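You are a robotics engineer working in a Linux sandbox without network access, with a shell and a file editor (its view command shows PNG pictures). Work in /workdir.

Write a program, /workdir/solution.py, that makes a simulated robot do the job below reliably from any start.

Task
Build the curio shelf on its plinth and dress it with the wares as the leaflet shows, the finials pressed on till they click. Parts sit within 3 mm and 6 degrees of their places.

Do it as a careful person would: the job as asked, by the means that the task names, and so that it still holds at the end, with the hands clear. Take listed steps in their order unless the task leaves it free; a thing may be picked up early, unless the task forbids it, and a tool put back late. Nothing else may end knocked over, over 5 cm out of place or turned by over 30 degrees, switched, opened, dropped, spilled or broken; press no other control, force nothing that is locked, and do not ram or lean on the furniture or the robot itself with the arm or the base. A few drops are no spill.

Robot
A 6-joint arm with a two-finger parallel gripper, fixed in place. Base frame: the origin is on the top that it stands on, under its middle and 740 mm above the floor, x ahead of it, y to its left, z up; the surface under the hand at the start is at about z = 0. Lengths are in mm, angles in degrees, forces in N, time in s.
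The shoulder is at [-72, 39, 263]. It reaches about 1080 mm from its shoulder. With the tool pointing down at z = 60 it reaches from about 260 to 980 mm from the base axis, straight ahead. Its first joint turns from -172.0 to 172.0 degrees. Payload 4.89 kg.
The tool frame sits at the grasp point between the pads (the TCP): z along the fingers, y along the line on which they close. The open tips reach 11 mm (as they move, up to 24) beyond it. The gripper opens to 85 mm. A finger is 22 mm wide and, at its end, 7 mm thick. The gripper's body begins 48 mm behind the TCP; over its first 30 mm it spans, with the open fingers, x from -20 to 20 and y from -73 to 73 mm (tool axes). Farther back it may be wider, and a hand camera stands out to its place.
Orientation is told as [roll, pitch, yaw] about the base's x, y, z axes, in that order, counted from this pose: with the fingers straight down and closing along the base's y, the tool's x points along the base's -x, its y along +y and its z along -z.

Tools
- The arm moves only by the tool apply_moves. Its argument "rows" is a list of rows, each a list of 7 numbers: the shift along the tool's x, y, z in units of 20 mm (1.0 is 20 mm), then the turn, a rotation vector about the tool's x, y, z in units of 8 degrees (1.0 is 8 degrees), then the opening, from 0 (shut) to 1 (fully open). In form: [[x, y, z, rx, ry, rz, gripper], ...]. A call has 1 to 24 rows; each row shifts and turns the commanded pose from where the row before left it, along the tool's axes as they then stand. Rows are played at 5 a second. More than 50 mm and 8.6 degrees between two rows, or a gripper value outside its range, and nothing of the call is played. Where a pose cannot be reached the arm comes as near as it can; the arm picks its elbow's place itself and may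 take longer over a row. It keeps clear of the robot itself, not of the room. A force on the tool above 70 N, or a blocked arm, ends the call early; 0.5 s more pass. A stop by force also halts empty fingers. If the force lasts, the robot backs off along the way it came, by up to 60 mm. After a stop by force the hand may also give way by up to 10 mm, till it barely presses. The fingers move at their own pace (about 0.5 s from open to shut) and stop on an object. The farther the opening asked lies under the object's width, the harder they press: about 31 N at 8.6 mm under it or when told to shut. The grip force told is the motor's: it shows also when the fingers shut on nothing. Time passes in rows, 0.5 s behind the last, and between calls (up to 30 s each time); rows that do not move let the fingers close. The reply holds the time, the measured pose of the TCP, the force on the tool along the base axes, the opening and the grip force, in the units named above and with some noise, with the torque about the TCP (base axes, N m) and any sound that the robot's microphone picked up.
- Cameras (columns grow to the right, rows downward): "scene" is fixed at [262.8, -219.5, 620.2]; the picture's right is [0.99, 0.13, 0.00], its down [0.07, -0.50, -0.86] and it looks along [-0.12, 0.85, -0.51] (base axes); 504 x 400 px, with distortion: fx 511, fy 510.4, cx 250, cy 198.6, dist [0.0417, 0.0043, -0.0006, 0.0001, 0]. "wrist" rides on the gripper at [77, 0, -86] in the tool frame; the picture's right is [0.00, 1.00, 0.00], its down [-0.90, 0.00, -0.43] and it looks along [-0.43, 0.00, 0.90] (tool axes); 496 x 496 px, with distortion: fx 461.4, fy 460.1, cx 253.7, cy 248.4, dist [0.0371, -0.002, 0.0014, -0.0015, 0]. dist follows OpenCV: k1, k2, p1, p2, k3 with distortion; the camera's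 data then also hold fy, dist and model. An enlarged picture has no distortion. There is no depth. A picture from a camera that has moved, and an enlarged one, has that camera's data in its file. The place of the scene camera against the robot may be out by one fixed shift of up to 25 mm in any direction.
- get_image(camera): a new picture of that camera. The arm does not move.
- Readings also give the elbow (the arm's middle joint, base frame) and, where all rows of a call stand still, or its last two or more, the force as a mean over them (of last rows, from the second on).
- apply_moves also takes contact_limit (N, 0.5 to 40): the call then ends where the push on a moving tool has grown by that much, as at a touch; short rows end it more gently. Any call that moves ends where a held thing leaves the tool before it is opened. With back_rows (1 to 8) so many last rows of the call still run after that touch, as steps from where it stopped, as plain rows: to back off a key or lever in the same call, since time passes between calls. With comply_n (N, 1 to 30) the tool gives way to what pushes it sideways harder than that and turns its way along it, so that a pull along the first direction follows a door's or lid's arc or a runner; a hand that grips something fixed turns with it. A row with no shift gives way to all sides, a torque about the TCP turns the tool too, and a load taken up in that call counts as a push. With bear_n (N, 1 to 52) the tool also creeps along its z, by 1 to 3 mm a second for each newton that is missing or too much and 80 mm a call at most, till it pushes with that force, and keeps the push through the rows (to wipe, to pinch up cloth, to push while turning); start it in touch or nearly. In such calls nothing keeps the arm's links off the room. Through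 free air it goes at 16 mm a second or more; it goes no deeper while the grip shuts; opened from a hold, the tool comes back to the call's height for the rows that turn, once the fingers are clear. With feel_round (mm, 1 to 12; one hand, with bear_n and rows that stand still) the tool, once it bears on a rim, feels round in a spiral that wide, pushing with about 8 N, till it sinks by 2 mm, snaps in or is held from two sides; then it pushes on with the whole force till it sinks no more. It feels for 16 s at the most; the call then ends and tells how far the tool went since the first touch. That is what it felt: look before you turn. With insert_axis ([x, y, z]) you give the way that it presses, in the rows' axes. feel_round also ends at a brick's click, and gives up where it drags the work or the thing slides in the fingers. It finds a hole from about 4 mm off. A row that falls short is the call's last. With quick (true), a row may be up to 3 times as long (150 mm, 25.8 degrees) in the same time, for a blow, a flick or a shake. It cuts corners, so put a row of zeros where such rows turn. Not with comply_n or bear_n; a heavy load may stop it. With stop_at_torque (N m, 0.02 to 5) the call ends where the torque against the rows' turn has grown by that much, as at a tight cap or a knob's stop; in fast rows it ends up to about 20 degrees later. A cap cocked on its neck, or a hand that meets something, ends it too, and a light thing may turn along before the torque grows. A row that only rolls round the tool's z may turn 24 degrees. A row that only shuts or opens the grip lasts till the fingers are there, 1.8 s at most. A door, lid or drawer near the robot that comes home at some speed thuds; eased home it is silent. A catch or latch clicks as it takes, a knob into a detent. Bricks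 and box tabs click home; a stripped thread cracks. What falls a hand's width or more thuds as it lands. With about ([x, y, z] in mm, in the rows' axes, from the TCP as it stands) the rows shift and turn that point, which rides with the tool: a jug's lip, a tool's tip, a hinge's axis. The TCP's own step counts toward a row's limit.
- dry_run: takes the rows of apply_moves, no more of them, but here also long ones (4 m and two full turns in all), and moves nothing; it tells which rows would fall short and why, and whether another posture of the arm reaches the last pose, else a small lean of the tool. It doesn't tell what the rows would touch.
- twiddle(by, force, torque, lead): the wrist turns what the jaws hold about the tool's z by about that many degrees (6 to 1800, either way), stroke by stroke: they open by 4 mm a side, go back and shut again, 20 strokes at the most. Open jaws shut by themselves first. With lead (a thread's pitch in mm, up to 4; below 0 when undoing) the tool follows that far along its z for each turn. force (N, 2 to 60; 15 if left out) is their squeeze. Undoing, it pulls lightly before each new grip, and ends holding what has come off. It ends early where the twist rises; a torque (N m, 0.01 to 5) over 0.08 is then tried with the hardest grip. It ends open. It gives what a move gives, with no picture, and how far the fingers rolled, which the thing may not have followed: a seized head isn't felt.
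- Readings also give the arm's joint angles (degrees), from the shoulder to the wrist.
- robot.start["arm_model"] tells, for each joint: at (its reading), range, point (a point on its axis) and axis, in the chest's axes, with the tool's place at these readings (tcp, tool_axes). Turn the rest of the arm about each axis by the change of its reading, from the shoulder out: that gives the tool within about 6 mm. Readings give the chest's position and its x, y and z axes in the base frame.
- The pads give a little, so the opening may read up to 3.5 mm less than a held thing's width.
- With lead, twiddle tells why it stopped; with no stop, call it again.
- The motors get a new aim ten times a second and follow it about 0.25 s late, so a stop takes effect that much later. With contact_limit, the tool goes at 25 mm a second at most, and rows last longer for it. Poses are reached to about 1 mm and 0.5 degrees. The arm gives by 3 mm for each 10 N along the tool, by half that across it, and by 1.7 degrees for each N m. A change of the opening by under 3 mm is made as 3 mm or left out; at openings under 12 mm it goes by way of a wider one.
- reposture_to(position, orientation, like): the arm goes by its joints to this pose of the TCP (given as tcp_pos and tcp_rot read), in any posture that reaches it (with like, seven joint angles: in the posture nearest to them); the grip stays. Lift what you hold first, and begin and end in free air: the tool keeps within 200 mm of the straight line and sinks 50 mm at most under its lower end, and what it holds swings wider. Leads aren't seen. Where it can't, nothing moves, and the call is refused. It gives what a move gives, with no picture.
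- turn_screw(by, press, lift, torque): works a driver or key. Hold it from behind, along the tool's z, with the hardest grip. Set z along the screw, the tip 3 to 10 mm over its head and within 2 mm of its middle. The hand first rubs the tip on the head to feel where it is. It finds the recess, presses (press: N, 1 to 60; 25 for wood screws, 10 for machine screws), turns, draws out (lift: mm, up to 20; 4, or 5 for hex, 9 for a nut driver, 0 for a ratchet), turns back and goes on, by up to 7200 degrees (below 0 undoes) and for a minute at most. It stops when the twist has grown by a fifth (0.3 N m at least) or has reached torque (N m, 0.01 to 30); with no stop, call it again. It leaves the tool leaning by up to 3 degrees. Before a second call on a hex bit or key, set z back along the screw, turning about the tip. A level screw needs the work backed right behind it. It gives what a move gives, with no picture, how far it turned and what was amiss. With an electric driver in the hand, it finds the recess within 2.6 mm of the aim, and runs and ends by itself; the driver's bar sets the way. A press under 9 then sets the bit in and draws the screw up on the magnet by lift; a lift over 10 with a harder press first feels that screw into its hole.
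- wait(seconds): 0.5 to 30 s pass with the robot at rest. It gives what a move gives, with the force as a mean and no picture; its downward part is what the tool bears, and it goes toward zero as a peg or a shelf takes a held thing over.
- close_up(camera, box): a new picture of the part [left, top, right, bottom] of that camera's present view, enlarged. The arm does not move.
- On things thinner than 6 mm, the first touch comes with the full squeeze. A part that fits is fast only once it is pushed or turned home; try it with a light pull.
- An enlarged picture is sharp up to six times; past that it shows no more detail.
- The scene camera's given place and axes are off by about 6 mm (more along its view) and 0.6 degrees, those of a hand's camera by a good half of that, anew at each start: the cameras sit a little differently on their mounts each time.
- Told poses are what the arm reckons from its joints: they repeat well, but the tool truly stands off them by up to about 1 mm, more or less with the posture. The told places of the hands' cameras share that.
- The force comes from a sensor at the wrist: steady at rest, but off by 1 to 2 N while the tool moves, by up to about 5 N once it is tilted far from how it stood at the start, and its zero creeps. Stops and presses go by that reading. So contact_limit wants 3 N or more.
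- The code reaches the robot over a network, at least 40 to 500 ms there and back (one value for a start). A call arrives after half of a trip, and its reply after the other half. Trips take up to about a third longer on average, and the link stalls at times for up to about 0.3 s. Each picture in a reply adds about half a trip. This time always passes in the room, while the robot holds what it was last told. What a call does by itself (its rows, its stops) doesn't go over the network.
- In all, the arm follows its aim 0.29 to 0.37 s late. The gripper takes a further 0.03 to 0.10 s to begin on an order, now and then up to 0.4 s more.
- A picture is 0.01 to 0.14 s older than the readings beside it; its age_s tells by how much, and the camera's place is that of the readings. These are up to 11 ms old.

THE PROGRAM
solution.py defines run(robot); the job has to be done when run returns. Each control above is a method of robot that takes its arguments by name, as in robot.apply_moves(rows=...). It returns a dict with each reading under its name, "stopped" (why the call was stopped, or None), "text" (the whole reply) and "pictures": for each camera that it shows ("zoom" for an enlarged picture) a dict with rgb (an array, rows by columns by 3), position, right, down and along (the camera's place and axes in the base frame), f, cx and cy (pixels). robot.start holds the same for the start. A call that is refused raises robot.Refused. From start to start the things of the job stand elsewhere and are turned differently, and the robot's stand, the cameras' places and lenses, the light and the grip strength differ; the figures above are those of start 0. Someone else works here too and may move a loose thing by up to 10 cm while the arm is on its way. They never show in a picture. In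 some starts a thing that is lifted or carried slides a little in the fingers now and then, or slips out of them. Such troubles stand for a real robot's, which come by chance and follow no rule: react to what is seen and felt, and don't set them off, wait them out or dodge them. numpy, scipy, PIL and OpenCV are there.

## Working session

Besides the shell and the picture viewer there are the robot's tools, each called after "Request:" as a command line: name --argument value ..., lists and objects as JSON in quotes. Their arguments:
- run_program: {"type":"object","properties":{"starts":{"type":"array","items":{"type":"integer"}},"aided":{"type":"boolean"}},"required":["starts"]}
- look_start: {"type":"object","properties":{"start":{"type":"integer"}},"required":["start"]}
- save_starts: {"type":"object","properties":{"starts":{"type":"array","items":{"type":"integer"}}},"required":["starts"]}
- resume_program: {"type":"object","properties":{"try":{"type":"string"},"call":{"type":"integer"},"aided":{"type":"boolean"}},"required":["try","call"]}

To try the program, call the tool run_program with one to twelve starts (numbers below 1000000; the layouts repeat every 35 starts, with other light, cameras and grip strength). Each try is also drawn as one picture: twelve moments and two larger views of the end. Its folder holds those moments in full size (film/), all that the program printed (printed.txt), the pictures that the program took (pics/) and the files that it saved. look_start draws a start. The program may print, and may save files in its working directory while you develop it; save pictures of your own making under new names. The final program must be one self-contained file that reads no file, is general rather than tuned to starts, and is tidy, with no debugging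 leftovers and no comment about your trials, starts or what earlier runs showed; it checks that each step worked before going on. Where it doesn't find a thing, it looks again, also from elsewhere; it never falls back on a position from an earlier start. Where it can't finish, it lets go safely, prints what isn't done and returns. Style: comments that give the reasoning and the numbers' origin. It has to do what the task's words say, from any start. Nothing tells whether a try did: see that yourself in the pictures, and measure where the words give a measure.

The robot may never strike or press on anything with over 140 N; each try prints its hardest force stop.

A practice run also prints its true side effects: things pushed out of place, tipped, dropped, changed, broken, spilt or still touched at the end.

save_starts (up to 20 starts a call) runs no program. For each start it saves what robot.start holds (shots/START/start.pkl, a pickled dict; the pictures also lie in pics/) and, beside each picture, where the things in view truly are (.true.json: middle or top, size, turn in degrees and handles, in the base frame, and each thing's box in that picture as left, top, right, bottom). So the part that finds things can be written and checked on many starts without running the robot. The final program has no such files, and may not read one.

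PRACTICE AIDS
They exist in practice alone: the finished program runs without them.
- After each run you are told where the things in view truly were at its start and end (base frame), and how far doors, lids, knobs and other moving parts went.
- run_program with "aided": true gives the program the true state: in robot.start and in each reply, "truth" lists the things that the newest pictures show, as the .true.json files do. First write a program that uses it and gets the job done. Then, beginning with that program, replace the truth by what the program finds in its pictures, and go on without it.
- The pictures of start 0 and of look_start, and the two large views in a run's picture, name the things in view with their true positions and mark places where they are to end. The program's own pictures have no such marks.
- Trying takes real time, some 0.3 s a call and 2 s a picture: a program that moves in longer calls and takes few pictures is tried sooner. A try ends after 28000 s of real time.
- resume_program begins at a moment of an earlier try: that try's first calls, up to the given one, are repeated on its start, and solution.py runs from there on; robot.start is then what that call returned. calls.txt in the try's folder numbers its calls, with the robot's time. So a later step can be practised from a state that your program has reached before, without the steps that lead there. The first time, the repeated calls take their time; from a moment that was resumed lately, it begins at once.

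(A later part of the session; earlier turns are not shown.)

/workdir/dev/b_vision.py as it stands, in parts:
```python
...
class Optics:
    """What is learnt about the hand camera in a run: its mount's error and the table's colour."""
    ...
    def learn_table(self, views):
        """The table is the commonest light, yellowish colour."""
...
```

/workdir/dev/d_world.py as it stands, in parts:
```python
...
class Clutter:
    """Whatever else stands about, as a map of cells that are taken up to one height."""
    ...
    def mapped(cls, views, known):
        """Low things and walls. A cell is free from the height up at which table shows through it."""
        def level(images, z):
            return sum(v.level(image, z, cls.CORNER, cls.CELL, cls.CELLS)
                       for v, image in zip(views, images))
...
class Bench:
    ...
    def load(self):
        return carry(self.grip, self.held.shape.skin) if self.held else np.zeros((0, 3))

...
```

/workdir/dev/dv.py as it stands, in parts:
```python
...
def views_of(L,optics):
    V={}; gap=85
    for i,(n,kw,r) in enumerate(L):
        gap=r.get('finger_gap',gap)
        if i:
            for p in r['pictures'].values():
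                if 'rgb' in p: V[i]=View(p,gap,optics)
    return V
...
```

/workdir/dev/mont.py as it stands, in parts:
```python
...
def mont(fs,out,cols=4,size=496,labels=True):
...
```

```bash
cd /workdir/dev; cat d_world.py
```

```text
# ------------------------------------------------------------------------------------------------
# The kit, and finding it on the table
# ------------------------------------------------------------------------------------------------

class Trouble(Exception):
    """A step can't go on as planned."""


class Dropped(Trouble):
    """The part has left the fingers."""


class Part:
    """A part of the kit: where it is, and its place in the plinth's frame."""

    def __init__(self, name, shape, x, z):
        self.name, self.shape, self.place = name, shape, shift(x, 0, z)
        self.pose, self.done = None, False


def leaflet_steps():
    """The parts in the leaflet's order; x runs to the right as one faces the name plate."""
    return [Part("left medium upright", MEDIUM, -120, 22),
            Part("middle medium upright", MEDIUM, 0, 22),
            Part("tallest upright", TALLEST, 120, 22),
            Part("red cup", RED_CUP, -60, 22 - RECESS_DEPTH),
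            Part("vase", VASE, 62, 22 - RECESS_DEPTH),
            Part("long board", LONG_BOARD, -48, 82),
            Part("tall upright", TALL, -92, 92),
            Part("white cup", WHITE_CUP, -48, 92 - RECESS_DEPTH),
            Part("lower short upright", SHORT, 24, 92),
            Part("short board", SHORT_BOARD, 73, 132),
            Part("upper short upright", SHORT, 52, 142),
            Part("blue cup", BLUE_CUP, 88, 142 - RECESS_DEPTH),
            Part("top board", TOP_BOARD, -20, 182),
            Part("left finial", FINIAL, -20 - PIN_X, 192),
            Part("right finial", FINIAL, -20 + PIN_X, 192),
            Part("teapot", TEAPOT, -20, 192 - RECESS_DEPTH),
            Part("lid", LID, -20, 192 - RECESS_DEPTH + LID_SEAT)]


CLOSE_MERIT = 0.38
FINIAL_LYING = shift(0, 0, 7.5) @ turn(Y, 90) @ shift(0, 0, -11)


def merit(found):
    """One number for a fit. True ones reach 0.6 to 0.95; look-alikes mostly stay under 0.45."""
    return found.support * min(1, found.fill / 0.75) * min(1, found.seen / 40)


def is_spun(shape, T):
    """Whether the shape at pose T looks the same however it is turned about the vertical."""
    return shape.round and abs(T[2, 2]) > 0.95


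def search(views, shape, rest, centre, radius, others, count=4):
    """Fits of a shape that rests on the table within radius of centre, the best first."""
    spun = is_spun(shape, rest)
    yaws = [0] if spun else np.arange(0, 360, np.clip(500 / shape.radius, 3, 30))
    # The leaflet hides all behind it, so only its foot marks its place clearly.
    probe = LEAFLET_FOOT if shape is LEAFLET else shape
    fits = []
    for T in candidates(views, probe, rest, centre, radius, count, yaws, others):
        # The outline says little about which way round a thing lies, so the edges try both.
        middle = pose(carry(T, probe.middle))
        for U in [T] if spun else [T, middle @ turn(Z, 180) @ inverse(middle) @ T]:
            fits.append(fit(views, shape, U, on_level(U, 1, 0.2), others, 5 + shape.radius / 20))
    fits.sort(key=merit, reverse=True)
    middles = [carry(f.pose, shape.middle) for f in fits]
    return [f for i, f in enumerate(fits)
            if all(np.linalg.norm(middles[i] - m) > 12 for m in middles[:i])]


class Clutter:
    """Whatever else stands about, as a map of cells that are taken up to one height."""

    CELL, CORNER, CELLS = 5, np.array([-1300, -1300]), 520

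    def __init__(self, taken, height):
        self.away = distance_transform_edt(~taken) * self.CELL if taken.any() else taken + 1e3
        self.low, self.high = np.r_[self.CORNER, 0], np.r_[-self.CORNER, height]

    def depth(self, points):
        cells = ((points[:, :2] - self.CORNER) / self.CELL).round().astype(int)
        column, row = np.clip(cells, 0, self.CELLS - 1).T
        return -np.maximum(self.away[row, column], points[:, 2] - self.high[2])

    @classmethod
    def mapped(cls, views, known):
        """Low things and walls. A cell is free from the height up at which table shows through it."""
        def level(images, z):
            return sum(v.level(image, z, cls.CORNER, cls.CELL, cls.CELLS)
                       for v, image in zip(views, images))
        unknown = [v.usable * v.apart_from(known) for v in views]
        table = [v.mask("table") * u for v, u in zip(views, unknown)]
        taken, maps = level(unknown, 0) > 0.9, []
        for z, height in ((0, 35), (30, 70), (65, 110)):
            taken &= level(table, z) < 0.4
            taken = cv2.morphologyEx(taken.astype(np.uint8), cv2.MORPH_OPEN, np.ones((3, 3))) > 0
            maps.append(cls(taken, height))
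        # White beyond the table's edge, and far from the robot, is a wall.
        white = level([v.mask("white") * u for v, u in zip(views, unknown)], 0)
        far = np.hypot(*(np.mgrid[:cls.CELLS, :cls.CELLS] * cls.CELL + cls.CORNER[0])) > 650
        wall = (taken & far & (white > 0.7 * level(unknown, 0))).astype(np.uint8)
        maps.append(cls(cv2.morphologyEx(wall, cv2.MORPH_OPEN, np.ones((13, 13))) > 0, 1500))
        return [(m, np.eye(4)) for m in maps]


class Bench:
    """What is known of the table, and the moves and looks that keep it up to date."""

    def __init__(self, arm):
        self.arm, self.parts = arm, leaflet_steps()
        self.plinth, self.rack, self.leaflet = (Part("", s, 0, 0) for s in (PLINTH, RACK, LEAFLET))
        self.clutter = []
        self.held = self.grip = None        # the part in the hand, and its pose in the tool frame
        # The scene camera is aimed at the work, and itself hangs in the arm's way.
        scene = arm.robot.start["pictures"]["scene"]
        eye, along = np.array(scene["position"]), np.array(scene["along"])
        self.bearing = heading(eye - along * eye[2] / along[2] - WAIST)
        self.fixed = [(STAND, np.eye(4)), (Shape("dark", [block(*[(-60, 60)] * 3)]), pose(eye))]

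    def things(self, *without):
        if self.held:
            self.held.pose = self.arm.tool @ self.grip
        everything = [self.plinth, self.rack, self.leaflet] + self.parts
        return [(p.shape, p.pose) for p in everything if p.pose is not None and p not in without]

    def obstacles(self, *without):
        return self.things(self.held, *without) + self.fixed + self.clutter

    def load(self):
        return carry(self.grip, self.held.shape.skin) if self.held else np.zeros((0, 3))

    def way_to(self, goal):
        """A path for the hand and its load over everything in the way; None if there is none."""
        # Any loose thing may have been moved since it was seen, so keep above the tallest of them.
        loose = [p.shape.high[2] for p in self.parts
                 if not p.done and p is not self.held and p.shape not in RACK_ORDER]
        sheet = Shape("dark", [block((-2e3, 2e3), (-2e3, 2e3), (-50, max(loose, default=10) - 8))])
        return route(self.arm.aim, goal, self.arm.gap, self.obstacles() + [(sheet, np.eye(4))],
                     self.load(), 30 if self.held else 45)

    def follow(self, path, **options):
        """Plays a path. Returns why it stopped short; raises Dropped if the load has gone."""
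        gap = self.arm.gap
        stop = self.arm.play(path, **options)
        if stop: dbg('stop',stop[:90],self.arm.tool[:3,3],self.arm.force)
        if self.held and (self.arm.gap < gap - 4 or stop and "left" in stop):
            raise Dropped(f"the {self.held.name} slipped out of the fingers")
        return stop

    def travel(self, goal):
        path = self.way_to(goal)
        if path is None:
            raise Trouble("there is no clear way for the arm")
        if self.follow(path):
            raise Trouble("the arm was stopped on its way")

    def face(self, point, yaws, distance, leans=(0, -15, 15, -30)):
        """Aims the camera at point from the first of these directions that the hand can take."""
        for lean, yaw in itertools.product(leans, yaws):
            T = look_pose(point, yaw, distance, lean)
            if hand_clearance([T], self.arm.gap, self.obstacles(), self.load()) > 20:
                path = self.way_to(T)
                if path and not self.follow(path):
                    return True
        return False

    # ---- The first look round

    def sweep_views(self, offsets, rings):
        """Pictures from high up, at these bearings from the work's, on (radius, lean) rings."""
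        views = []
        for radius, lean in rings:
            # Right of -92 degrees the stand's post is in the forearm's way.
            bearings = np.unique(np.maximum(self.bearing + np.array(offsets), -92))
            if heading(self.arm.aim[:3, 3] - WAIST) > bearings.mean():
                bearings = bearings[::-1]
            for bearing in bearings:
                spot = carry(pose((*WAIST[:2], 430)) @ turn(Z, bearing), radius * X)
                T = hand_pose(spot, bearing, lean)
                if hand_clearance([T], self.arm.gap, self.fixed) > 20:
                    self.travel(T)
                    views.append(self.arm.look())
        return views

    def inspect(self, part, T):
        """Takes a close picture of what seems to be the part at pose T, and fits it there."""
        middle = carry(T, part.shape.middle)
        yaws = heading(middle - WAIST) + np.array([0, 35, -35, 70, -70, 110, -110])
        if not self.face(middle, yaws, 220 + 0.5 * part.shape.radius):
            return Fit(T, 0.0, 0.0, 0.0)
        view = self.arm.look(part.shape, T)
        middle = pose(carry(T, part.shape.middle))
        starts = [T] if is_spun(part.shape, T) else [T, middle @ turn(Z, 180) @ inverse(middle) @ T]
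        return max((fit([view], part.shape, U, on_level(U), self.things(part), 6) for U in starts),
                   key=merit)

    def find(self, part, views, centre, radius, rests):
        """Looks for the part in the views; a close picture has to bear a find out."""
        fits = [f for rest in rests
                for f in search(views, part.shape, rest, centre, radius, self.things(part))]
        for found in sorted(fits, key=merit, reverse=True)[:3]:
            if merit(found) > 0.35:
                close = self.inspect(part, found.pose)
                dbg('find',part.name,found.pose[:2,3].round(),merit(found),'close',close.pose[:3,3],heading(close.pose[:3,0]),*close[1:])
                if merit(close) > CLOSE_MERIT:
                    part.pose = close.pose
                    return True
        return False

    def find_kit(self, views):
        """Finds what hasn't been found yet, the large things first: they then mask the pictures."""
        centre = carry(pose(WAIST) @ turn(Z, self.bearing), 600 * X)
        for thing, shape in ((self.plinth, PLINTH), (self.leaflet, LEAFLET), (self.rack, FULL_RACK)):
            if thing.pose is None:
                fits = search(views, shape, np.eye(4), centre, 750, self.things(), 6)
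                dbg('find',shape.colour,[round(float(merit(f)),2) for f in fits[:3]])
                if not fits or merit(fits[0]) < 0.42:
                    return False
                thing.pose = fits[0].pose
        if not self.arm.optics.calibrated:
            self.fill_rack()
            self.study_plinth()
            self.leaflet.pose = fit(views, LEAFLET, self.leaflet.pose, on_level(np.eye(4)), (), 8).pose
            self.rack.pose = fit(views, FULL_RACK, self.rack.pose, on_level(np.eye(4)), (), 6).pose
            self.fill_rack()
        for part in sorted(self.parts, key=lambda p: -p.shape.radius):
            if part.pose is None:
                rest = FINIAL_LYING if part.shape is FINIAL else np.eye(4)
                self.find(part, views, centre, 750, [rest])
        return all(p.pose is not None for p in self.parts)

    def fill_rack(self):
        uprights = [p for p in self.parts if p.shape in RACK_ORDER]
        for shape, T in zip(RACK_ORDER, RACK_PLACES):
            part = next(p for p in uprights if p.shape is shape)
            part.pose = self.rack.pose @ T
            uprights.remove(part)

    def survey(self):
        arm = self.arm
        # An arm that starts beyond the post has to swing clear of it before it draws in.
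        start = posture(arm.aim)
        if start[0] < np.radians(-105):
            arm.play(sweep(arm.aim, from_posture(np.r_[np.radians(-100), start[1:]]), 45))
        views = self.sweep_views((-50, -25, 0, 25, 50), ((500, 0), (430, 22)))
        arm.optics.learn_table(views)
        if not self.find_kit(views):
            views += self.sweep_views((-62, -37, -12, 12, 37, 62), ((680, 8), (480, 12)))
            self.find_kit(views)
        if not arm.optics.calibrated:
            raise Trouble("the plinth, the rack or the leaflet is not to be seen")
        self.clutter = Clutter.mapped(views, self.things())

    def study_plinth(self):
        """Looks at the plinth from all sides, to calibrate the camera and find the name plate."""
        T = self.plinth.pose
        toward = heading(T[:3, 3] - WAIST)
        yaws = sorted((heading(T[:3, 0]) - toward + k * 90 + 180) % 360 - 180 for k in range(4))
        views = [self.arm.look() for yaw, distance in zip(yaws, (300, 230, 300, 230))
                 if self.face(carry(T, 22 * Z), toward + yaw + np.array([0, 20, -20]), distance)]
        T = calibrate(self.arm.optics, views, PLINTH, T, self.things(self.plinth))

        def plate(U):
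            """How much less red the pictures are where the plate would be: it is brass."""
            points = carry(U, NAME_PLATE)
            shown = [1 - v.sample(v.mask("wood"), v.project(points)[0]).mean() for v in views
                     if carry(inverse(U), v.camera[:3, 3])[1] < -90]
            return np.mean(shown) if shown else 0.5
        dbg('mount',difference(np.eye(4),self.arm.optics.mount_error),'plate',plate(T),plate(T@turn(Z,180)),len(views),'offset',self.arm.offset)
        T = max(T, T @ turn(Z, 180), key=plate)
        self.plinth.pose = fit(views, PLINTH, T, on_level(T), self.things(self.plinth), 2).pose
```

```bash
cd /workdir/dev; cat e_job.py; cat dv.py
```

```text
# ------------------------------------------------------------------------------------------------
# Ways to hold the parts
# ------------------------------------------------------------------------------------------------

BOARDS = (LONG_BOARD, SHORT_BOARD, TOP_BOARD)
CUPS = (RED_CUP, WHITE_CUP, BLUE_CUP)

# tool: the hand's pose; width: of the part between the pads; cost: how much is given away in
# hold and in view, next to a plain grip from above.
Grip = namedtuple("Grip", "cost width tool")

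FINGER_ROOM = 16        # the fingers open this much wider than the part
TIP_HEIGHT = 1.5        # fingertips stay this far above the table


def pinch(point, yaw, lean, inset, width):
    """The hand's pose with point between the pads, inset mm up from their tips."""
    return hand_pose(point, yaw, lean) @ shift(0, 0, inset - finger_reach(width))


def corner_drop(lean):
    """How far a leaning fingertip's corner hangs below its middle."""
    return 11 * abs(np.sin(np.radians(lean)))


def standing_grips(shape):
    """Grips on a part that stands the right way up, in its own frame."""
    all_round = range(0, 360, 20)
    if shape in BOARDS:
        for x, yaw, lean in itertools.product((0, 20, -20, 40, -40), (0, 180),
                                              (0, 12, -12, 24, -24, 36, -36)):
            tool = pinch((x, 0, TIP_HEIGHT + corner_drop(lean)), yaw, lean, 0, 58)
            yield Grip(abs(lean) + 0.7 * abs(x), 58, tool)
        return
    # Each is taken where it is widest, above its middle of weight: height, width, inset and yaws.
    height, width, inset, yaws = (
        (shape.high[2] - 22, 58, 13, (0, 180)) if shape in RACK_ORDER else
        (25.8, 48, 13, all_round) if shape in CUPS else
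        (47.5, 47, 12, all_round) if shape is VASE else
        (24, 63, 11, [a + b for a in (0, 180) for b in (0, 18, -18, 35, -35)]) if shape is TEAPOT else
        (21, 10, 6, all_round) if shape is LID else
        (8, 15, 4, all_round))
    for yaw, lean in itertools.product(yaws, (0, 12, -12, 24, -24, 36, -36)):
        # The lid's dome and the table leave no room for a fingertip's corner to hang lower.
        less = 0.7 * corner_drop(lean) if inset < 10 else 0
        askew = 0.3 * abs((yaw + 90) % 180 - 90) if shape is TEAPOT else 0
        yield Grip(abs(lean) + askew, width, pinch((0, 0, height), yaw, lean, inset - less, width))


def lying_finial_grips(T):
    """Grips that lean towards the finial's head, so that the hand leans little once it is upright."""
    axis = unit(T[:3, 2] * (1, 1, 0))
    for lean, cost in ((55, 0), (45, 4), (35, 12), (25, 20), (0, 40)):
        # Upright, the fingertip's other corner is the lowest: it ends 1 mm short of the foot.
        along = -1 + 11 * np.cos(np.radians(lean))
        tip = (T[:3, 3] + along * axis) * (1, 1, 0) + (1.0 + corner_drop(lean)) * Z
        yield Grip(cost, 15, pinch(tip, heading(axis), lean, 0, 15))
        yield Grip(cost + 3, 15, pinch(tip, heading(axis) + 180, -lean, 0, 15))


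def grips(shape, T):
    if T[2, 2] > 0.9:
        return [g._replace(tool=T @ g.tool) for g in standing_grips(shape)]
    return list(lying_finial_grips(T))


def like_poses(shape, T):
    """The poses in which the shape looks just as it does at T."""
    step = 20 if shape.round else 180 if shape in RACK_ORDER or shape is TOP_BOARD else 360
    return [T @ turn(Z, yaw) for yaw in range(0, 360, step)]


def drawn_back(tool, shape, T):
    """The pose from which to go for a grip: the fingertips 25 mm clear of the part, 55 at least."""
    top = -carry(inverse(tool) @ T, shape.corners)[:, 2].min()
    return tool @ shift(0, 0, -np.clip(top + 45, 55, 85))


def in_fingers(grip):
    """The freedom of a held part: it can slide and turn in the pads' plane, and hardly otherwise."""
    R, p = grip[:3, :3], grip[:3, 3]
    to_tool = np.block([[R, np.radians(np.cross(p, R.T).T)], [np.zeros((3, 3)), R]])
    return np.diag(1 / np.array([4, 0.8, 4, 0.8, 5, 0.8])) @ to_tool


# ------------------------------------------------------------------------------------------------
# The job
# ------------------------------------------------------------------------------------------------

class Job(Bench):

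    # ---- Planning

    def room(self, part, grip, T):
        """The least room for the hand at a grip on part at pose T, on the ways in and out too."""
        tool, gap = grip.tool, min(grip.width + FINGER_ROOM, FULL_GAP)
        if carry(tool, hand_skin(round(gap)))[:, 2].min() < 0.5:
            return -np.inf
        back = drawn_back(tool, part.shape, T)
        poses = [tool, *line(tool, back, 25), raised(tool, 20), raised(tool, 45)]
        return hand_clearance(poses, gap, self.obstacles(part))

    def plan(self, part, start, goals):
        """The best grip that takes part from start to one of the goals, and that goal; or None."""
        options = []
        for grip, goal in itertools.product(grips(part.shape, start), goals):
            there = grip._replace(tool=goal @ inverse(start) @ grip.tool)
            # Least roll at the wrist keeps the camera on the robot's side, and the moves short.
            roll = abs(posture(grip.tool)[5]) + abs(posture(there.tool)[5])
            options.append((grip.cost + 3 * roll, grip, there, goal))
        options.sort(key=lambda option: option[0])
        known = {}

        def room(grip, T):
            key = tuple(grip.tool.round(1).flat)
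            if key not in known:
                known[key] = self.room(part, grip, T)
            return known[key]
        best, least_cost = None, np.inf
        for cost, grip, there, goal in options:
            if cost > least_cost:
                break
            least = room(grip, start)
            least = min(least, room(there, goal)) if least > 2 else least
            cost += 3 * max(0, 9 - least)
            if least > 2 and cost < least_cost:
                best, least_cost = (grip, goal), cost
        return best

    # ---- Taking

    def refit(self, part, view, reach):
        """Updates the pose of a part at rest from a picture; False if it isn't seen there."""
        found = fit([view], part.shape, part.pose, on_level(part.pose, 0.7, 0.3), self.things(part), reach)
        dbg(' refit',difference(part.pose,found.pose),*found[1:])
        if merit(found) > CLOSE_MERIT:
            part.pose = found.pose
        return merit(found) > CLOSE_MERIT

    def see_held(self, view, reach=5):
        """Updates how the held part sits in the fingers."""
        part = self.held
        found = fit([view], part.shape, view.tool @ self.grip, in_fingers(self.grip), self.things(part), reach)
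        dbg(' held',difference(view.tool@self.grip,found.pose),*found[1:])
        if merit(found) < 0.3:
            raise Trouble(f"the {part.name} doesn't show in the fingers as it should")
        self.grip = inverse(view.tool) @ found.pose

    def take(self, part, grip):
        arm = self.arm
        hold = inverse(part.pose) @ grip.tool
        if is_spun(part.shape, part.pose) or part.shape is FINIAL:
            spin = part.pose
        arm.opening = min(grip.width + FINGER_ROOM, FULL_GAP)
        self.travel(drawn_back(grip.tool, part.shape, part.pose))
        if not self.refit(part, arm.look(part.shape, part.pose), 6):
            raise Trouble(f"the {part.name} isn't where it was")
        tool = part.pose @ hold
        self.follow([drawn_back(tool, part.shape, part.pose)] + line(drawn_back(tool, part.shape, part.pose), tool @ shift(0,0,-45), 15))
        if self.follow(line(arm.aim, tool, 4) + [tool], contact_limit=5):
            raise Trouble("the fingers met something")
        dbg(' at grip',difference(tool,arm.tool))
        if not self.refit(part, arm.look(part.shape, part.pose), 3):
            raise Trouble(f"the {part.name} isn't between the fingers")
        arm.set_fingers(grip.width - 12)
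        dbg(' gap',arm.gap,grip.width,arm.force)
        if not -5 < arm.gap - grip.width < 3:
            raise Trouble(f"the fingers didn't close on the {part.name} as they should")
        self.held, self.grip = part, inverse(arm.tool) @ part.pose
        self.follow(line(arm.aim, raised(arm.aim, 12), 3) + line(raised(arm.aim, 12), raised(arm.aim, 30), 9) + [raised(arm.aim, 30)])
        self.see_held(arm.look(part.shape, arm.tool @ self.grip))

    # ---- Placing

    def frame(self):
        """The woodwork that stands so far, as one shape in the plinth's frame."""
        return joined([(PLINTH, np.eye(4))] + [(p.shape, p.place) for p in self.parts if p.done
                                               and (p.shape in BOARDS or p.shape in RACK_ORDER)])

    def see_shelf(self, view):
        """Updates the pose of the plinth and of all that stands on it."""
        built = [self.plinth] + [p for p in self.parts if p.done]
        wood = [p for p in built if p is self.plinth or p.shape in BOARDS or p.shape in RACK_ORDER]
        T = self.plinth.pose
        found = fit([view], self.frame(), T, on_level(T, 0.7, 0.1), self.things(*wood), 4)
        dbg(' shelf',difference(T,found.pose),*found[1:])
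        if merit(found) < 0.35:
            raise Trouble("the shelf isn't where it was")
        for p in built:
            p.pose = found.pose @ inverse(T) @ p.pose

    def support(self, part):
        """The part that bears this one; None for a board, which lies on two."""
        if part.shape in BOARDS:
            return None
        if part.shape is LID:
            return next(p for p in self.parts if p.shape is TEAPOT)
        below = [p for p in self.parts if p.shape in BOARDS and p.place[2, 3] < part.place[2, 3]]
        return below[-1] if below else self.plinth

    def seat(self, part, view=None):
        """The pose at which the part belongs, on its support as the picture shows it."""
        support = self.support(part)
        if view:
            self.see_shelf(view)
        if support in (None, self.plinth):
            return self.plinth.pose @ part.place
        if view:
            found = fit([view], support.shape, support.pose, (1, 1, 0.4, 0.1, 0.1, 0.5), self.things(support), 1.5)
            dbg(' support',difference(support.pose,found.pose),*found[1:])
            support.pose = found.pose
        return support.pose @ inverse(support.place) @ part.place

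    def tool_for(self, seat):
        """The hand's pose that puts the held part at seat, turned as little as its shape allows."""
        now = self.arm.aim @ self.grip
        if self.held.shape.round:
            tilt = np.cross(now[:3, 2], seat[:3, 2])
            level = turn(unit(tilt), angle_between(now[:3, 2], seat[:3, 2])) @ now
            return pose(seat[:3, 3], level[:3, :3]) @ inverse(self.grip)
        goal = min(like_poses(self.held.shape, seat), key=lambda T: np.linalg.norm(difference(now, T)[3:]))
        return goal @ inverse(self.grip)

    def place(self, part, goal):
        arm, shape = self.arm, part.shape
        entry = (9 if shape in BOARDS or shape in RACK_ORDER else PIN_HEIGHT if shape is FINIAL
                 else 8.5 if shape is LID else RECESS_DEPTH)
        self.travel(raised(goal @ inverse(self.grip), entry + 15))
        for look in range(5):
            view = arm.look()
            self.see_held(view)
            tool = self.tool_for(self.seat(part, view))
            above = raised(tool, entry + 3)
            miss = difference(view.tool @ self.grip, above @ self.grip)
            dbg(' miss',miss,'lag',difference(arm.aim,arm.tool))
            # The hand settles up to 0.7 mm off its aim; carry that over to the next aim.
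            slack = arm.aim @ inverse(view.tool)
            if look and np.hypot(*miss[:2]) < 0.8 and np.abs(miss[3:]).max() < 0.8:
                break
            self.follow(line(arm.aim, (slack if look else np.eye(4)) @ above, 6, 3) + [(slack if look else np.eye(4)) @ above])
        tool = slack @ tool
        self.follow(line(arm.aim, raised(tool, entry + 1), 1.5) + line(raised(tool, entry + 1), raised(tool, -3), 1.3), contact_limit=4)
        high = arm.tool[2, 3] - (inverse(slack) @ tool)[2, 3]
        dbg(' down',high,difference(inverse(slack)@tool,arm.tool),arm.force,[l for l in arm.text.split('\n') if 'sound' in l or 'click' in l])
        if shape is FINIAL:
            self.follow(line(arm.aim, raised(tool, 1), 0.7), contact_limit=15)
            high = arm.tool[2, 3] - (inverse(slack) @ tool)[2, 3]
            dbg(' down2',high,arm.force,arm.text)
        elif high > 2:
            raise Trouble(f"the {part.name} didn't go home")
        part.pose, self.held = arm.tool @ self.grip, None
        arm.set_fingers(arm.gap + FINGER_ROOM)
        self.follow(line(arm.aim, drawn_back(arm.aim, shape, part.pose), 10) + [drawn_back(arm.aim, shape, part.pose)])
        view = arm.look()
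        seat = self.seat(part, view)
        found = fit([view], shape, part.pose, (3, 3, 1.5, 2, 2, 5), self.things(part), 3)
        dbg(' placed',difference(seat,found.pose),*found[1:])
        part.pose, part.done = found.pose, True
        if shape is FINIAL:
            self.press(part, seat)

    def press(self, part, seat):
        arm = self.arm
        top = carry(seat, 23 * Z)
        for yaw in heading(top - WAIST) + np.array([0, 45, -45, 90, -90]):
            tool = pinch(top, yaw, 0, 0, 0)
            if hand_clearance([raised(tool, 20), tool], 0, self.obstacles(part)) > 5:
                break
        self.travel(raised(tool, 30))
        arm.set_fingers(0)
        self.follow(line(arm.aim, raised(tool, 11), 5))
        self.follow(line(arm.aim, raised(tool, -3), 1), contact_limit=3)
        dbg(' touch',arm.tool[2,3]-tool[2,3],arm.force)
        for i in range(12):
            self.follow([raised(arm.aim, -1.0)])
            dbg(' press',arm.aim[2,3]-tool[2,3],arm.tool[2,3]-tool[2,3],arm.force,[l for l in arm.text.split('\n') if 'sound' in l or 'click' in l])
            if 'click' in arm.text or arm.force[2] > 28:
                break
        self.follow(line(arm.aim, raised(tool, 50), 5))
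        arm.set_fingers(60)
        arm.look()

    def build(self):
        for part in self.parts:
            plan = self.plan(part, part.pose, like_poses(part.shape, self.seat(part)))
            if plan is None:
                raise Trouble(f"no grip for the {part.name}")
            grip, goal = plan
            dbg('==',part.name,grip.cost,np.degrees(posture(grip.tool)[3:]).round())
            start = part.pose
            self.take(part, grip)
            self.place(part, goal)


def run(robot):
    job = Job(Arm(robot))
    job.survey()
    job.build()
"""offline helpers"""
import pickle,time,sys,os
HERE=os.path.dirname(os.path.abspath(__file__))
for f in ('a_shapes.py','b_vision.py','c_arm.py','d_world.py','e_job.py'):
    if os.path.exists(f'{HERE}/{f}'): exec(compile(open(f'{HERE}/{f}').read(),f,'exec'))
from mont import mont
np.set_printoptions(precision=2,suppress=True,linewidth=200)
def told(r): return pose(r['tcp_pos'],Rotation.from_euler('xyz',r['tcp_rot'],degrees=True).as_matrix()@np.diag([-1.,1,-1]))
def oldviews(path,optics):
    return [View(p,r['finger_gap'],optics) for n,p,r,t in pickle.load(open(path,'rb')) if p is not None and n not in('grip','arm')]
def overlay(view,items,k=2,crop=None):
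    im=cv2.resize(view.rgb[...,::-1].copy(),None,fx=k,fy=k,interpolation=cv2.INTER_CUBIC)
    allp=[]
    for j,(shape,T) in enumerate(items):
        idx,o=visible_edges(view,shape,T,[it for i,it in enumerate(items) if i!=j])
        if not len(idx): continue
        px=(view.project(carry(T,shape.point[idx]))[0]+.5)*k-.5
        if j==0: allp=px
        for p,oo in zip(px,o): cv2.circle(im,(int(p[0]*8),int(p[1]*8)),8,(0,255,0) if oo else (255,255,0),-1,cv2.LINE_AA,3)
    c,_=cv2.findContours(cv2.resize(view.fingers,None,fx=k,fy=k),0,1); cv2.drawContours(im,c,-1,(255,0,255),1)
    if crop and len(allp):
        m=(allp.min(0)+allp.max(0))/2; h=(allp.max(0)-allp.min(0)).max()/2+crop
        x0,y0=np.maximum(m-h,0).astype(int); im=im[y0:int(m[1]+h),x0:int(m[0]+h)]
    return im
def load(run):
    """log entries with rgb put back"""
    import glob
    d=glob.glob(f'/workdir/runs/{run}')[-1]; L=pickle.load(open(d+'/log.pkl','rb'))
    fs=sorted(glob.glob(d+'/pics/*.png'),key=lambda f:(int(os.path.basename(f).split('_')[0]),f))
    ps=[p for n,kw,r in L for k,p in sorted(r['pictures'].items())]
    if len(fs)!=len(ps): print('pictures',len(fs),len(ps))
    for f,p in zip(fs,ps): p['rgb']=cv2.imread(f)[...,::-1].copy()
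    return L
def views_of(L,optics):
    V={}; gap=85
    for i,(n,kw,r) in enumerate(L):
        gap=r.get('finger_gap',gap)
        if i:
            for p in r['pictures'].values():
                if 'rgb' in p: V[i]=View(p,gap,optics)
    return V
def truths(L):
    tr={}
    for n,kw,r in L:
        for th in r.get('truth') or []: tr[(th['name'],tuple(th['centre']))]=th
    return list(tr.values())
def dbg(*a): print(*['%.2f'%x if isinstance(x,float) else x for x in a])
```

View /workdir/start0/pics/000_scene.png

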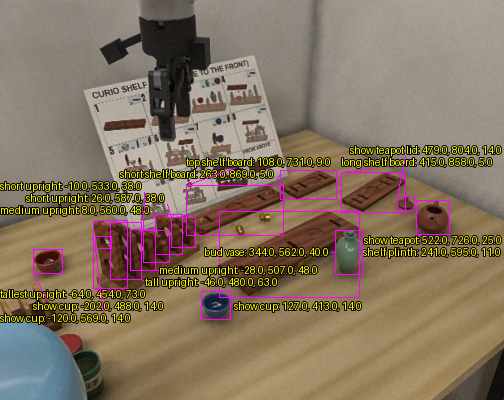

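```bash
cd /workdir; ls; ls runs shots | head -80; cat dev/t9.py dev/t10.py dev/mont.py; ls runs/012_start27; cat runs/012_start27/trace.txt
```

```text
__pycache__
dev
pics
runs
shots
solution.py
start0
tab.py
tab2.py
v
runs:
003_start1
004_start20
005_start20
006_start20
007_start20
008_start1
008_start12
008_start19
008_start23
009_start0
009_start1
009_start2
009_start6
010_start24
010_start27
011_start24
011_start27
012_start27

shots:
0
1
10
11
12
13
14
15
16
17
18
19
2
20
21
22
23
24
25
26
27
28
29
3
30
31
32
33
34
4
5
6
7
8
9
from dv import *
class FakeArm:
    def __init__(s,L): s.robot=s; s.start=L[0][2]; s.optics=Optics()
for run in sys.argv[1:]:
    L=load(run); arm=FakeArm(L); V=list(views_of(L,arm.optics).values())[1:11]; arm.optics.learn_table(V)
    b=Bench(arm); t=time.time(); print(run,b.find_kit(V),time.time()-t)
    tr=truths(L)
    for p in b.parts+[b.plinth]:
        if p.pose is None: print('MISSING',p.name); continue
        m=carry(p.pose,p.shape.middle); near=min(tr,key=lambda t:np.linalg.norm(t['centre'][:2]-m[:2]))
        if np.linalg.norm(m-near['centre'])>4 and p.shape is not FINIAL or (not p.shape.round and abs((heading(p.pose[:3,0])-near['yaw']+180)%360-180)>3): print('  off',p.name,near['name'],(m-near['centre']).round(),round(heading(p.pose[:3,0])-near['yaw']))
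    C=Clutter.mapped(V,b.things())
    im=np.full((520,520,3),255,np.uint8)
    for (c,_),col in zip(C,((200,200,200),(150,150,150),(80,80,80),(0,0,200))): im[c.away==0]=col
    for sh,T in b.things():
        for s in sh.solids: cv2.fillConvexPoly(im,cv2.convexHull(((carry(T,s)[:,:2]+1300)/5).astype(np.int32)),(0,160,0))
    cv2.imwrite(f'../v/cl{run}.png',im[::-1,120:])
mont([f'../v/cl{r}.png' for r in sys.argv[1:]],'../v/a.png',4,500)
from dv import *
import re
def data(run):
    L=load(run); op=Optics(); W=pickle.load(open(f'../runs/{run}/world.pkl','rb')); op.mount_error=W['mount']; op.table=W['table']; op.calibrated=True
    V=views_of(L,op); S={}
    for l in open(f'../runs/{run}/trace.txt'):
        m=re.match(r'\[(\d+)\] shot (.*)',l)
        if m: S.setdefault(m[2],[]).append(V[int(m[1])])
    return W,S,V
D=[data('011_start27'),data('011_start24')]
def profile(name,shape,ax=None):
    k=9; H=int(shape.high[2])+6; im=np.full((H*k,(int(shape.high[1])+4)*k,3),255,np.uint8)
    px=lambda r,z:(int(r*k),int((H-3-z)*k))
    for g in range(0,100,5): cv2.line(im,px(g,-5),px(g,100),(225,225,225)); cv2.line(im,px(0,g),px(100,g),(225,225,225)); cv2.putText(im,str(g),px(0,g),0,.35,(0,0,0))
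    for s in shape.solids:
        if len(s)%32==0:
            p=s[::32]
            for a,b in zip(p,p[1:]): cv2.line(im,px(a[0],a[2]),px(b[0],b[2]),(0,0,255))
    for (W,S,V),col in zip(D,((200,0,0),(0,140,0))):
        T=W['poses'][name]; f=fit(S[name],shape,T,on_level(T,.3,.1),(),3); T=f.pose
        print(name,len(S[name]),T[:3,3],'%.2f %.2f'%f[1:3],[round(float(fit([v],shape,T,on_level(T),(),2).support),2) for v in S[name]])
        for v in S[name]:
            T=fit([v],shape,f.pose,on_level(f.pose,.3,.1),(),3).pose; s=EdgeSearch(v,shape,T,(),3.0); pl,w=s.best(T,2.0)
            uv=s.pixels+pl[:,None]*s.normals; C=inverse(T)@v.camera
            d=unit(np.column_stack([(uv-v.K[:2,2])/np.diag(v.K)[:2],np.ones(len(uv))])@C[:3,:3].T)
            t=((s.points-C[:3,3])*d).sum(1); P=C[:3,3]+t[:,None]*d
            for p in P[w>0]: cv2.circle(im,px(np.hypot(*p[:2]),p[2]),1,col,-1)
    return im
if __name__=='__main__':
    ims=[profile(n,s) for n,s in (('vase',VASE),('teapot',TEAPOT),('red cup',RED_CUP),('lid',LID),('left finial',FINIAL),('right finial',FINIAL))]
    H=max(i.shape[0] for i in ims)
    cv2.imwrite('../v/a.png',np.hstack([np.pad(i,((H-i.shape[0],0),(0,10),(0,0)),constant_values=200) for i in ims]))
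import sys,cv2,numpy as np
def mont(fs,out,cols=4,size=496,labels=True):
    ims=[]
    for f in fs:
        im=cv2.imread(f) if isinstance(f,str) else f
        h,w=im.shape[:2]; s=size/max(h,w)
        im=cv2.resize(im,None,fx=s,fy=s,interpolation=cv2.INTER_AREA if s<1 else cv2.INTER_CUBIC)
        c=np.zeros((size,size,3),np.uint8); c[:im.shape[0],:im.shape[1]]=im[:size,:size]
        if labels and isinstance(f,str): cv2.putText(c,f.split('/')[-1][:-4],(3,14),0,0.5,(0,255,255),1)
        ims.append(c)
    while len(ims)%cols: ims.append(np.zeros((size,size,3),np.uint8))
    cv2.imwrite(out,np.vstack([np.hstack(ims[i:i+cols]) for i in range(0,len(ims),cols)]))
if __name__=='__main__':
    mont(sys.argv[4:],sys.argv[1],int(sys.argv[2]),int(sys.argv[3]))
calls.txt
film
film.png
log.pkl
pics
printed.txt
solution.py
trace.txt
[21] find wood [0.83, 0.44, 0.44]
[21] find print [0.86, 0.49, 0.47]
[21] find wood [0.73, 0.41, 0.34]
[30] mount [-1.7  -0.24 -0.09 -0.07  0.18  0.12] plate 1.0 0.0 4 offset [-0.36  0.97 -0.15]
[32] find top board [ 419. -490.] 0.85 close [ 419.16 -489.32    0.47] 80.79 0.96 0.95549774 1084.37
[34] find long board [ 267. -794.] 0.92 close [ 267.78 -793.8     0.06] -116.77 0.84 0.9635953 1021.79
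[36] find short board [ 396. -764.] 0.97 close [ 396.21 -764.12    0.02] -74.89 0.96 0.9420186 734.57
[38] find teapot [ 111. -509.] 0.64 close [ 111.37 -508.17    0.4 ] 141.30 0.77 0.97226655 442.38
[40] find vase [ 175. -309.] 0.72 close [ 175.59 -306.67   -0.04] -12.50 0.54 0.9127265 199.59
[42] find red cup [467. -94.] 0.71 close [466.01 -93.09   0.34] 10.01 0.95 0.9615267 313.82
[42] find white cup [  88. -235.] 0.94 close [  87.71 -235.38    0.69] 0.29 0.00 0.00 0.00
[44] find blue cup [ 262. -279.] 0.74 close [ 260.93 -278.8     0.19] 6.16 0.87 0.85569733 286.50
[46] find lid [  69. -663.] 0.68 close [  69.84 -663.1     0.17] -8.62 0.87 0.9839351 133.65
[48] find left finial [  19. -477.] 0.93 close [  19.89 -476.74    7.77] 27.60 0.93 1.0 73.75
[50] find right finial [ 160. -732.] 0.81 close [ 173.65 -717.25    7.44] -131.58 0.91 0.9915377 104.26
[57] stop stopped in row 10: the arm was blocked (hand on something outside); the commanded pose is  [ 618.84 -366.73  429.45] [-0.6 -0.1 -0.5]
```

View /workdir/runs/012_start27/film.png

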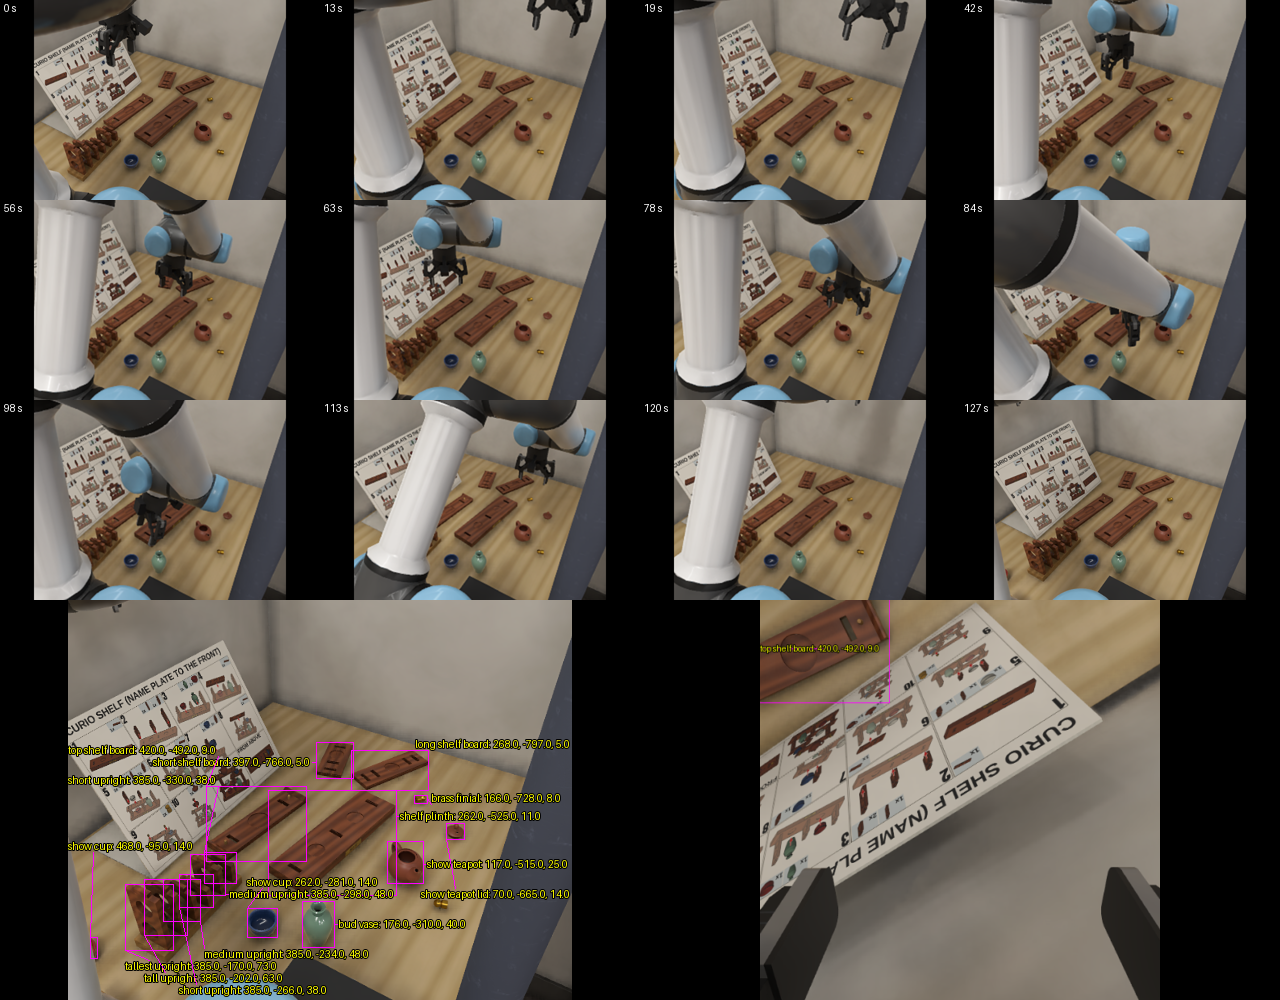

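```bash
cd /workdir; cat tab2.py; python3 - <<'E'
import json,glob
for f in sorted(glob.glob('shots/27/pics/*.true.json')):
    d=json.load(open(f)); print(f, type(d)); 
    for t in (d if isinstance(d,list) else d.get('things',[])): print({k:v for k,v in t.items() if k!='box'})
    break
E
```

```text
import json,pickle,numpy as np
np.set_printoptions(precision=1,suppress=True,linewidth=200)
for s in range(35):
    d=pickle.load(open(f'shots/{s}/start.pkl','rb'))
    T={}
    for c in ('scene','wrist'):
        for t in json.load(open(f'shots/{s}/pics/000_{c}.true.json'))['things']:
            T[(t['name'],tuple(t['centre']))]=t
    def g(n): return [t for (a,b),t in T.items() if a==n]
    def f(n): return ' '.join('(%d,%d,%d)'%(t['centre'][0],t['centre'][1],t['yaw']) for t in g(n))
    m=d['arm_model']; c=d['pictures']['scene']; w=d['pictures']['wrist']
    hit=c['position']-c['along']*c['position'][2]/c['along'][2]
    j0=np.array(d['chest position'])+np.array(m['point'][0])
    far=max(T.values(),key=lambda t:np.hypot(t['centre'][0]-j0[0],t['centre'][1]-j0[1]) if 'leaf' not in t['name'] else 0)
    print(s,j0,np.round(d['joint angles']).astype(int),'cam',c['position'].astype(int),'hit',hit[:2].astype(int),'f',w['f'],'far',far['name'][:11],int(np.hypot(far['centre'][0]-j0[0],far['centre'][1]-j0[1])),'leaf',f('curio shelf leaflet'),'fin',f('brass finial'))
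for s in range(35):
    for c in ('scene','wrist'):
        for t in json.load(open(f'shots/{s}/pics/000_{c}.true.json'))['things']:
            if 'finial' in t['name'] and s<12: print(t)
shots/27/pics/000_scene.true.json <class 'dict'>
{'name': 'shelf plinth', 'centre': [262.0, -525.0, 11.0], 'size': [290.0, 84.0, 22.0], 'yaw': -99.0, 'tilt': 0, 'foot_top_z': [0.0, 22.0]}
{'name': 'medium upright', 'centre': [385.0, -234.0, 48.0], 'size': [10.0, 58.0, 78.0], 'yaw': -90.0, 'tilt': 0, 'foot_top_z': [9.0, 87.0]}
{'name': 'medium upright', 'centre': [385.0, -298.0, 48.0], 'size': [10.0, 58.0, 78.0], 'yaw': -90.0, 'tilt': 0, 'foot_top_z': [9.0, 87.0]}
{'name': 'tallest upright', 'centre': [385.0, -170.0, 73.0], 'size': [10.0, 58.0, 128.0], 'yaw': -90.0, 'tilt': 0, 'foot_top_z': [9.0, 137.0]}
{'name': 'short upright', 'centre': [385.0, -330.0, 38.0], 'size': [10.0, 58.0, 58.0], 'yaw': -90.0, 'tilt': 0, 'foot_top_z': [9.0, 67.0]}
{'name': 'tall upright', 'centre': [385.0, -202.0, 63.0], 'size': [10.0, 58.0, 108.0], 'yaw': -90.0, 'tilt': 0, 'foot_top_z': [9.0, 117.0]}
{'name': 'short upright', 'centre': [385.0, -266.0, 38.0], 'size': [10.0, 58.0, 58.0], 'yaw': -90.0, 'tilt': 0, 'foot_top_z': [9.0, 67.0]}
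{'name': 'long shelf board', 'centre': [268.0, -797.0, 5.0], 'size': [180.0, 58.0, 10.0], 'yaw': -117.0, 'tilt': 0, 'foot_top_z': [0.0, 10.0]}
{'name': 'short shelf board', 'centre': [397.0, -766.0, 5.0], 'size': [130.0, 58.0, 10.0], 'yaw': -75.0, 'tilt': 0, 'foot_top_z': [0.0, 10.0]}
{'name': 'top shelf board', 'centre': [420.0, -492.0, 9.0], 'size': [224.0, 58.0, 18.0], 'yaw': 81.0, 'tilt': 0, 'foot_top_z': [0.0, 18.0]}
{'name': 'show cup', 'centre': [262.0, -281.0, 14.0], 'size': [48.0, 48.0, 28.0], 'yaw': -155.0, 'tilt': 0, 'foot_top_z': [0.0, 28.0]}
{'name': 'bud vase', 'centre': [176.0, -310.0, 40.0], 'size': [48.0, 46.0, 81.0], 'yaw': -88.0, 'tilt': 0, 'foot_top_z': [0.0, 81.0]}
{'name': 'show teapot', 'centre': [117.0, -515.0, 25.0], 'size': [91.0, 63.0, 50.0], 'yaw': 141.0, 'tilt': 0, 'foot_top_z': [0.0, 50.0], 'handles': [[148.0, -540.0, 31.0]]}
{'name': 'show teapot lid', 'centre': [70.0, -665.0, 14.0], 'size': [34.0, 34.0, 27.0], 'yaw': 131.0, 'tilt': 0, 'foot_top_z': [0.0, 27.0]}
{'name': 'brass finial', 'centre': [166.0, -728.0, 8.0], 'size': [15.0, 15.0, 23.0], 'yaw': -130.0, 'tilt': 90, 'foot_top_z': [0.0, 15.0]}
{'name': 'brass finial', 'centre': [31.0, -476.0, 8.0], 'size': [15.0, 15.0, 23.0], 'yaw': 16.0, 'tilt': 90, 'foot_top_z': [0.0, 15.0]}
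```

```bash
cd /workdir/dev; cat > t12.py <<'E'
from dv import *
class FakeArm:
    def __init__(s,L): s.robot=s; s.start=L[0][2]; s.optics=Optics()
ims=[]
for run in sys.argv[1:]:
    L=load(run); arm=FakeArm(L); V=list(views_of(L,arm.optics).values())[1:11]; arm.optics.learn_table(V)
    # orthophoto
    C=Clutter; acc=np.zeros((520,520,3)); w=np.zeros((520,520))
    for v in V:
        u=v.level(v.usable,0,C.CORNER,C.CELL,C.CELLS); w+=u
        acc+=np.dstack([v.level(v.rgb[...,k].astype(np.float32)*v.usable,0,C.CORNER,C.CELL,C.CELLS) for k in range(3)])
    im=(acc/np.maximum(w,1e-3)[...,None]).clip(0,255).astype(np.uint8)[...,::-1].copy()
    M=Clutter.mapped(V,[])
    for (c,_),col in zip(M,((255,255,0),(255,0,0),(0,255,0),(0,0,255))):
        cs,_=cv2.findContours((c.away==0).astype(np.uint8),1,1); cv2.drawContours(im,cs,-1,col,1)
    cv2.circle(im,(272,260),4,(255,0,255),-1)
    ims.append(im[::-1])
mont(ims,'../v/a.png',3,600)
E
python3 t12.py 009_start0 009_start1 009_start2 009_start6 008_start19 012_start27
```

```text
Traceback (most recent call last):
  File "/workdir/dev/t12.py", line 6, in <module>
    L=load(run); arm=FakeArm(L); V=list(views_of(L,arm.optics).values())[1:11]; arm.optics.learn_table(V)
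  File "/workdir/dev/dv.py", line 30, in load
    ps=[p for n,kw,r in L for k,p in sorted(r['pictures'].items())]
              ^^^^^^
ValueError: too many values to unpack (expected 3)
```

View /workdir/v/a.png

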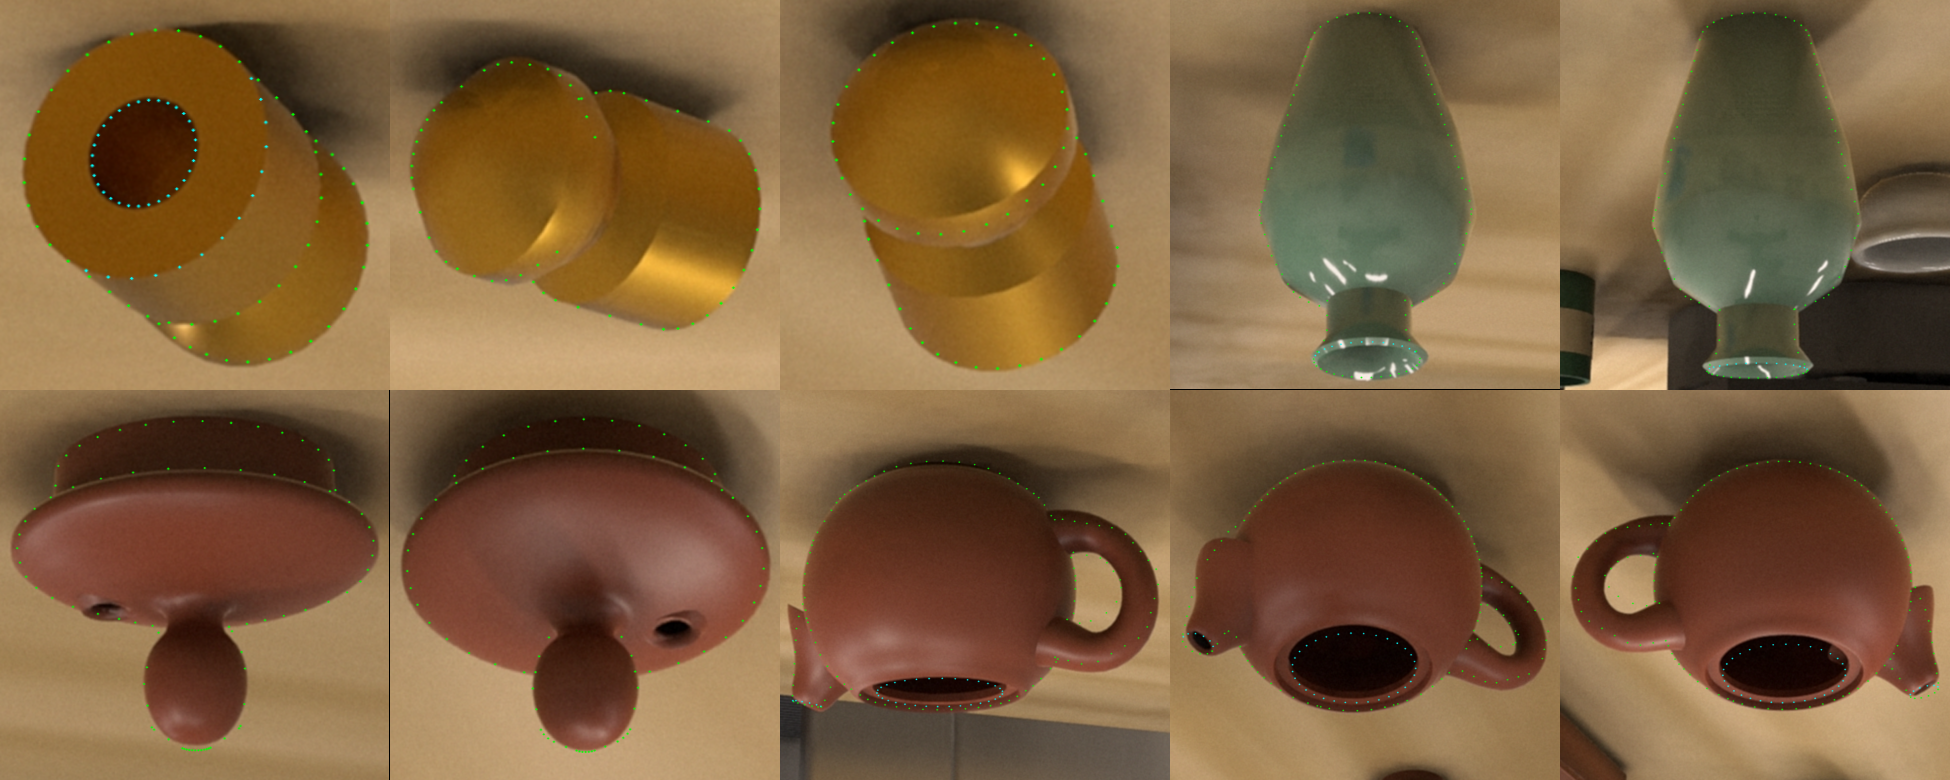

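```bash
cd /workdir/dev; python3 t12.py 009_start0 009_start1 009_start2 009_start6 011_start24 012_start27
```

```text
(no output)
```

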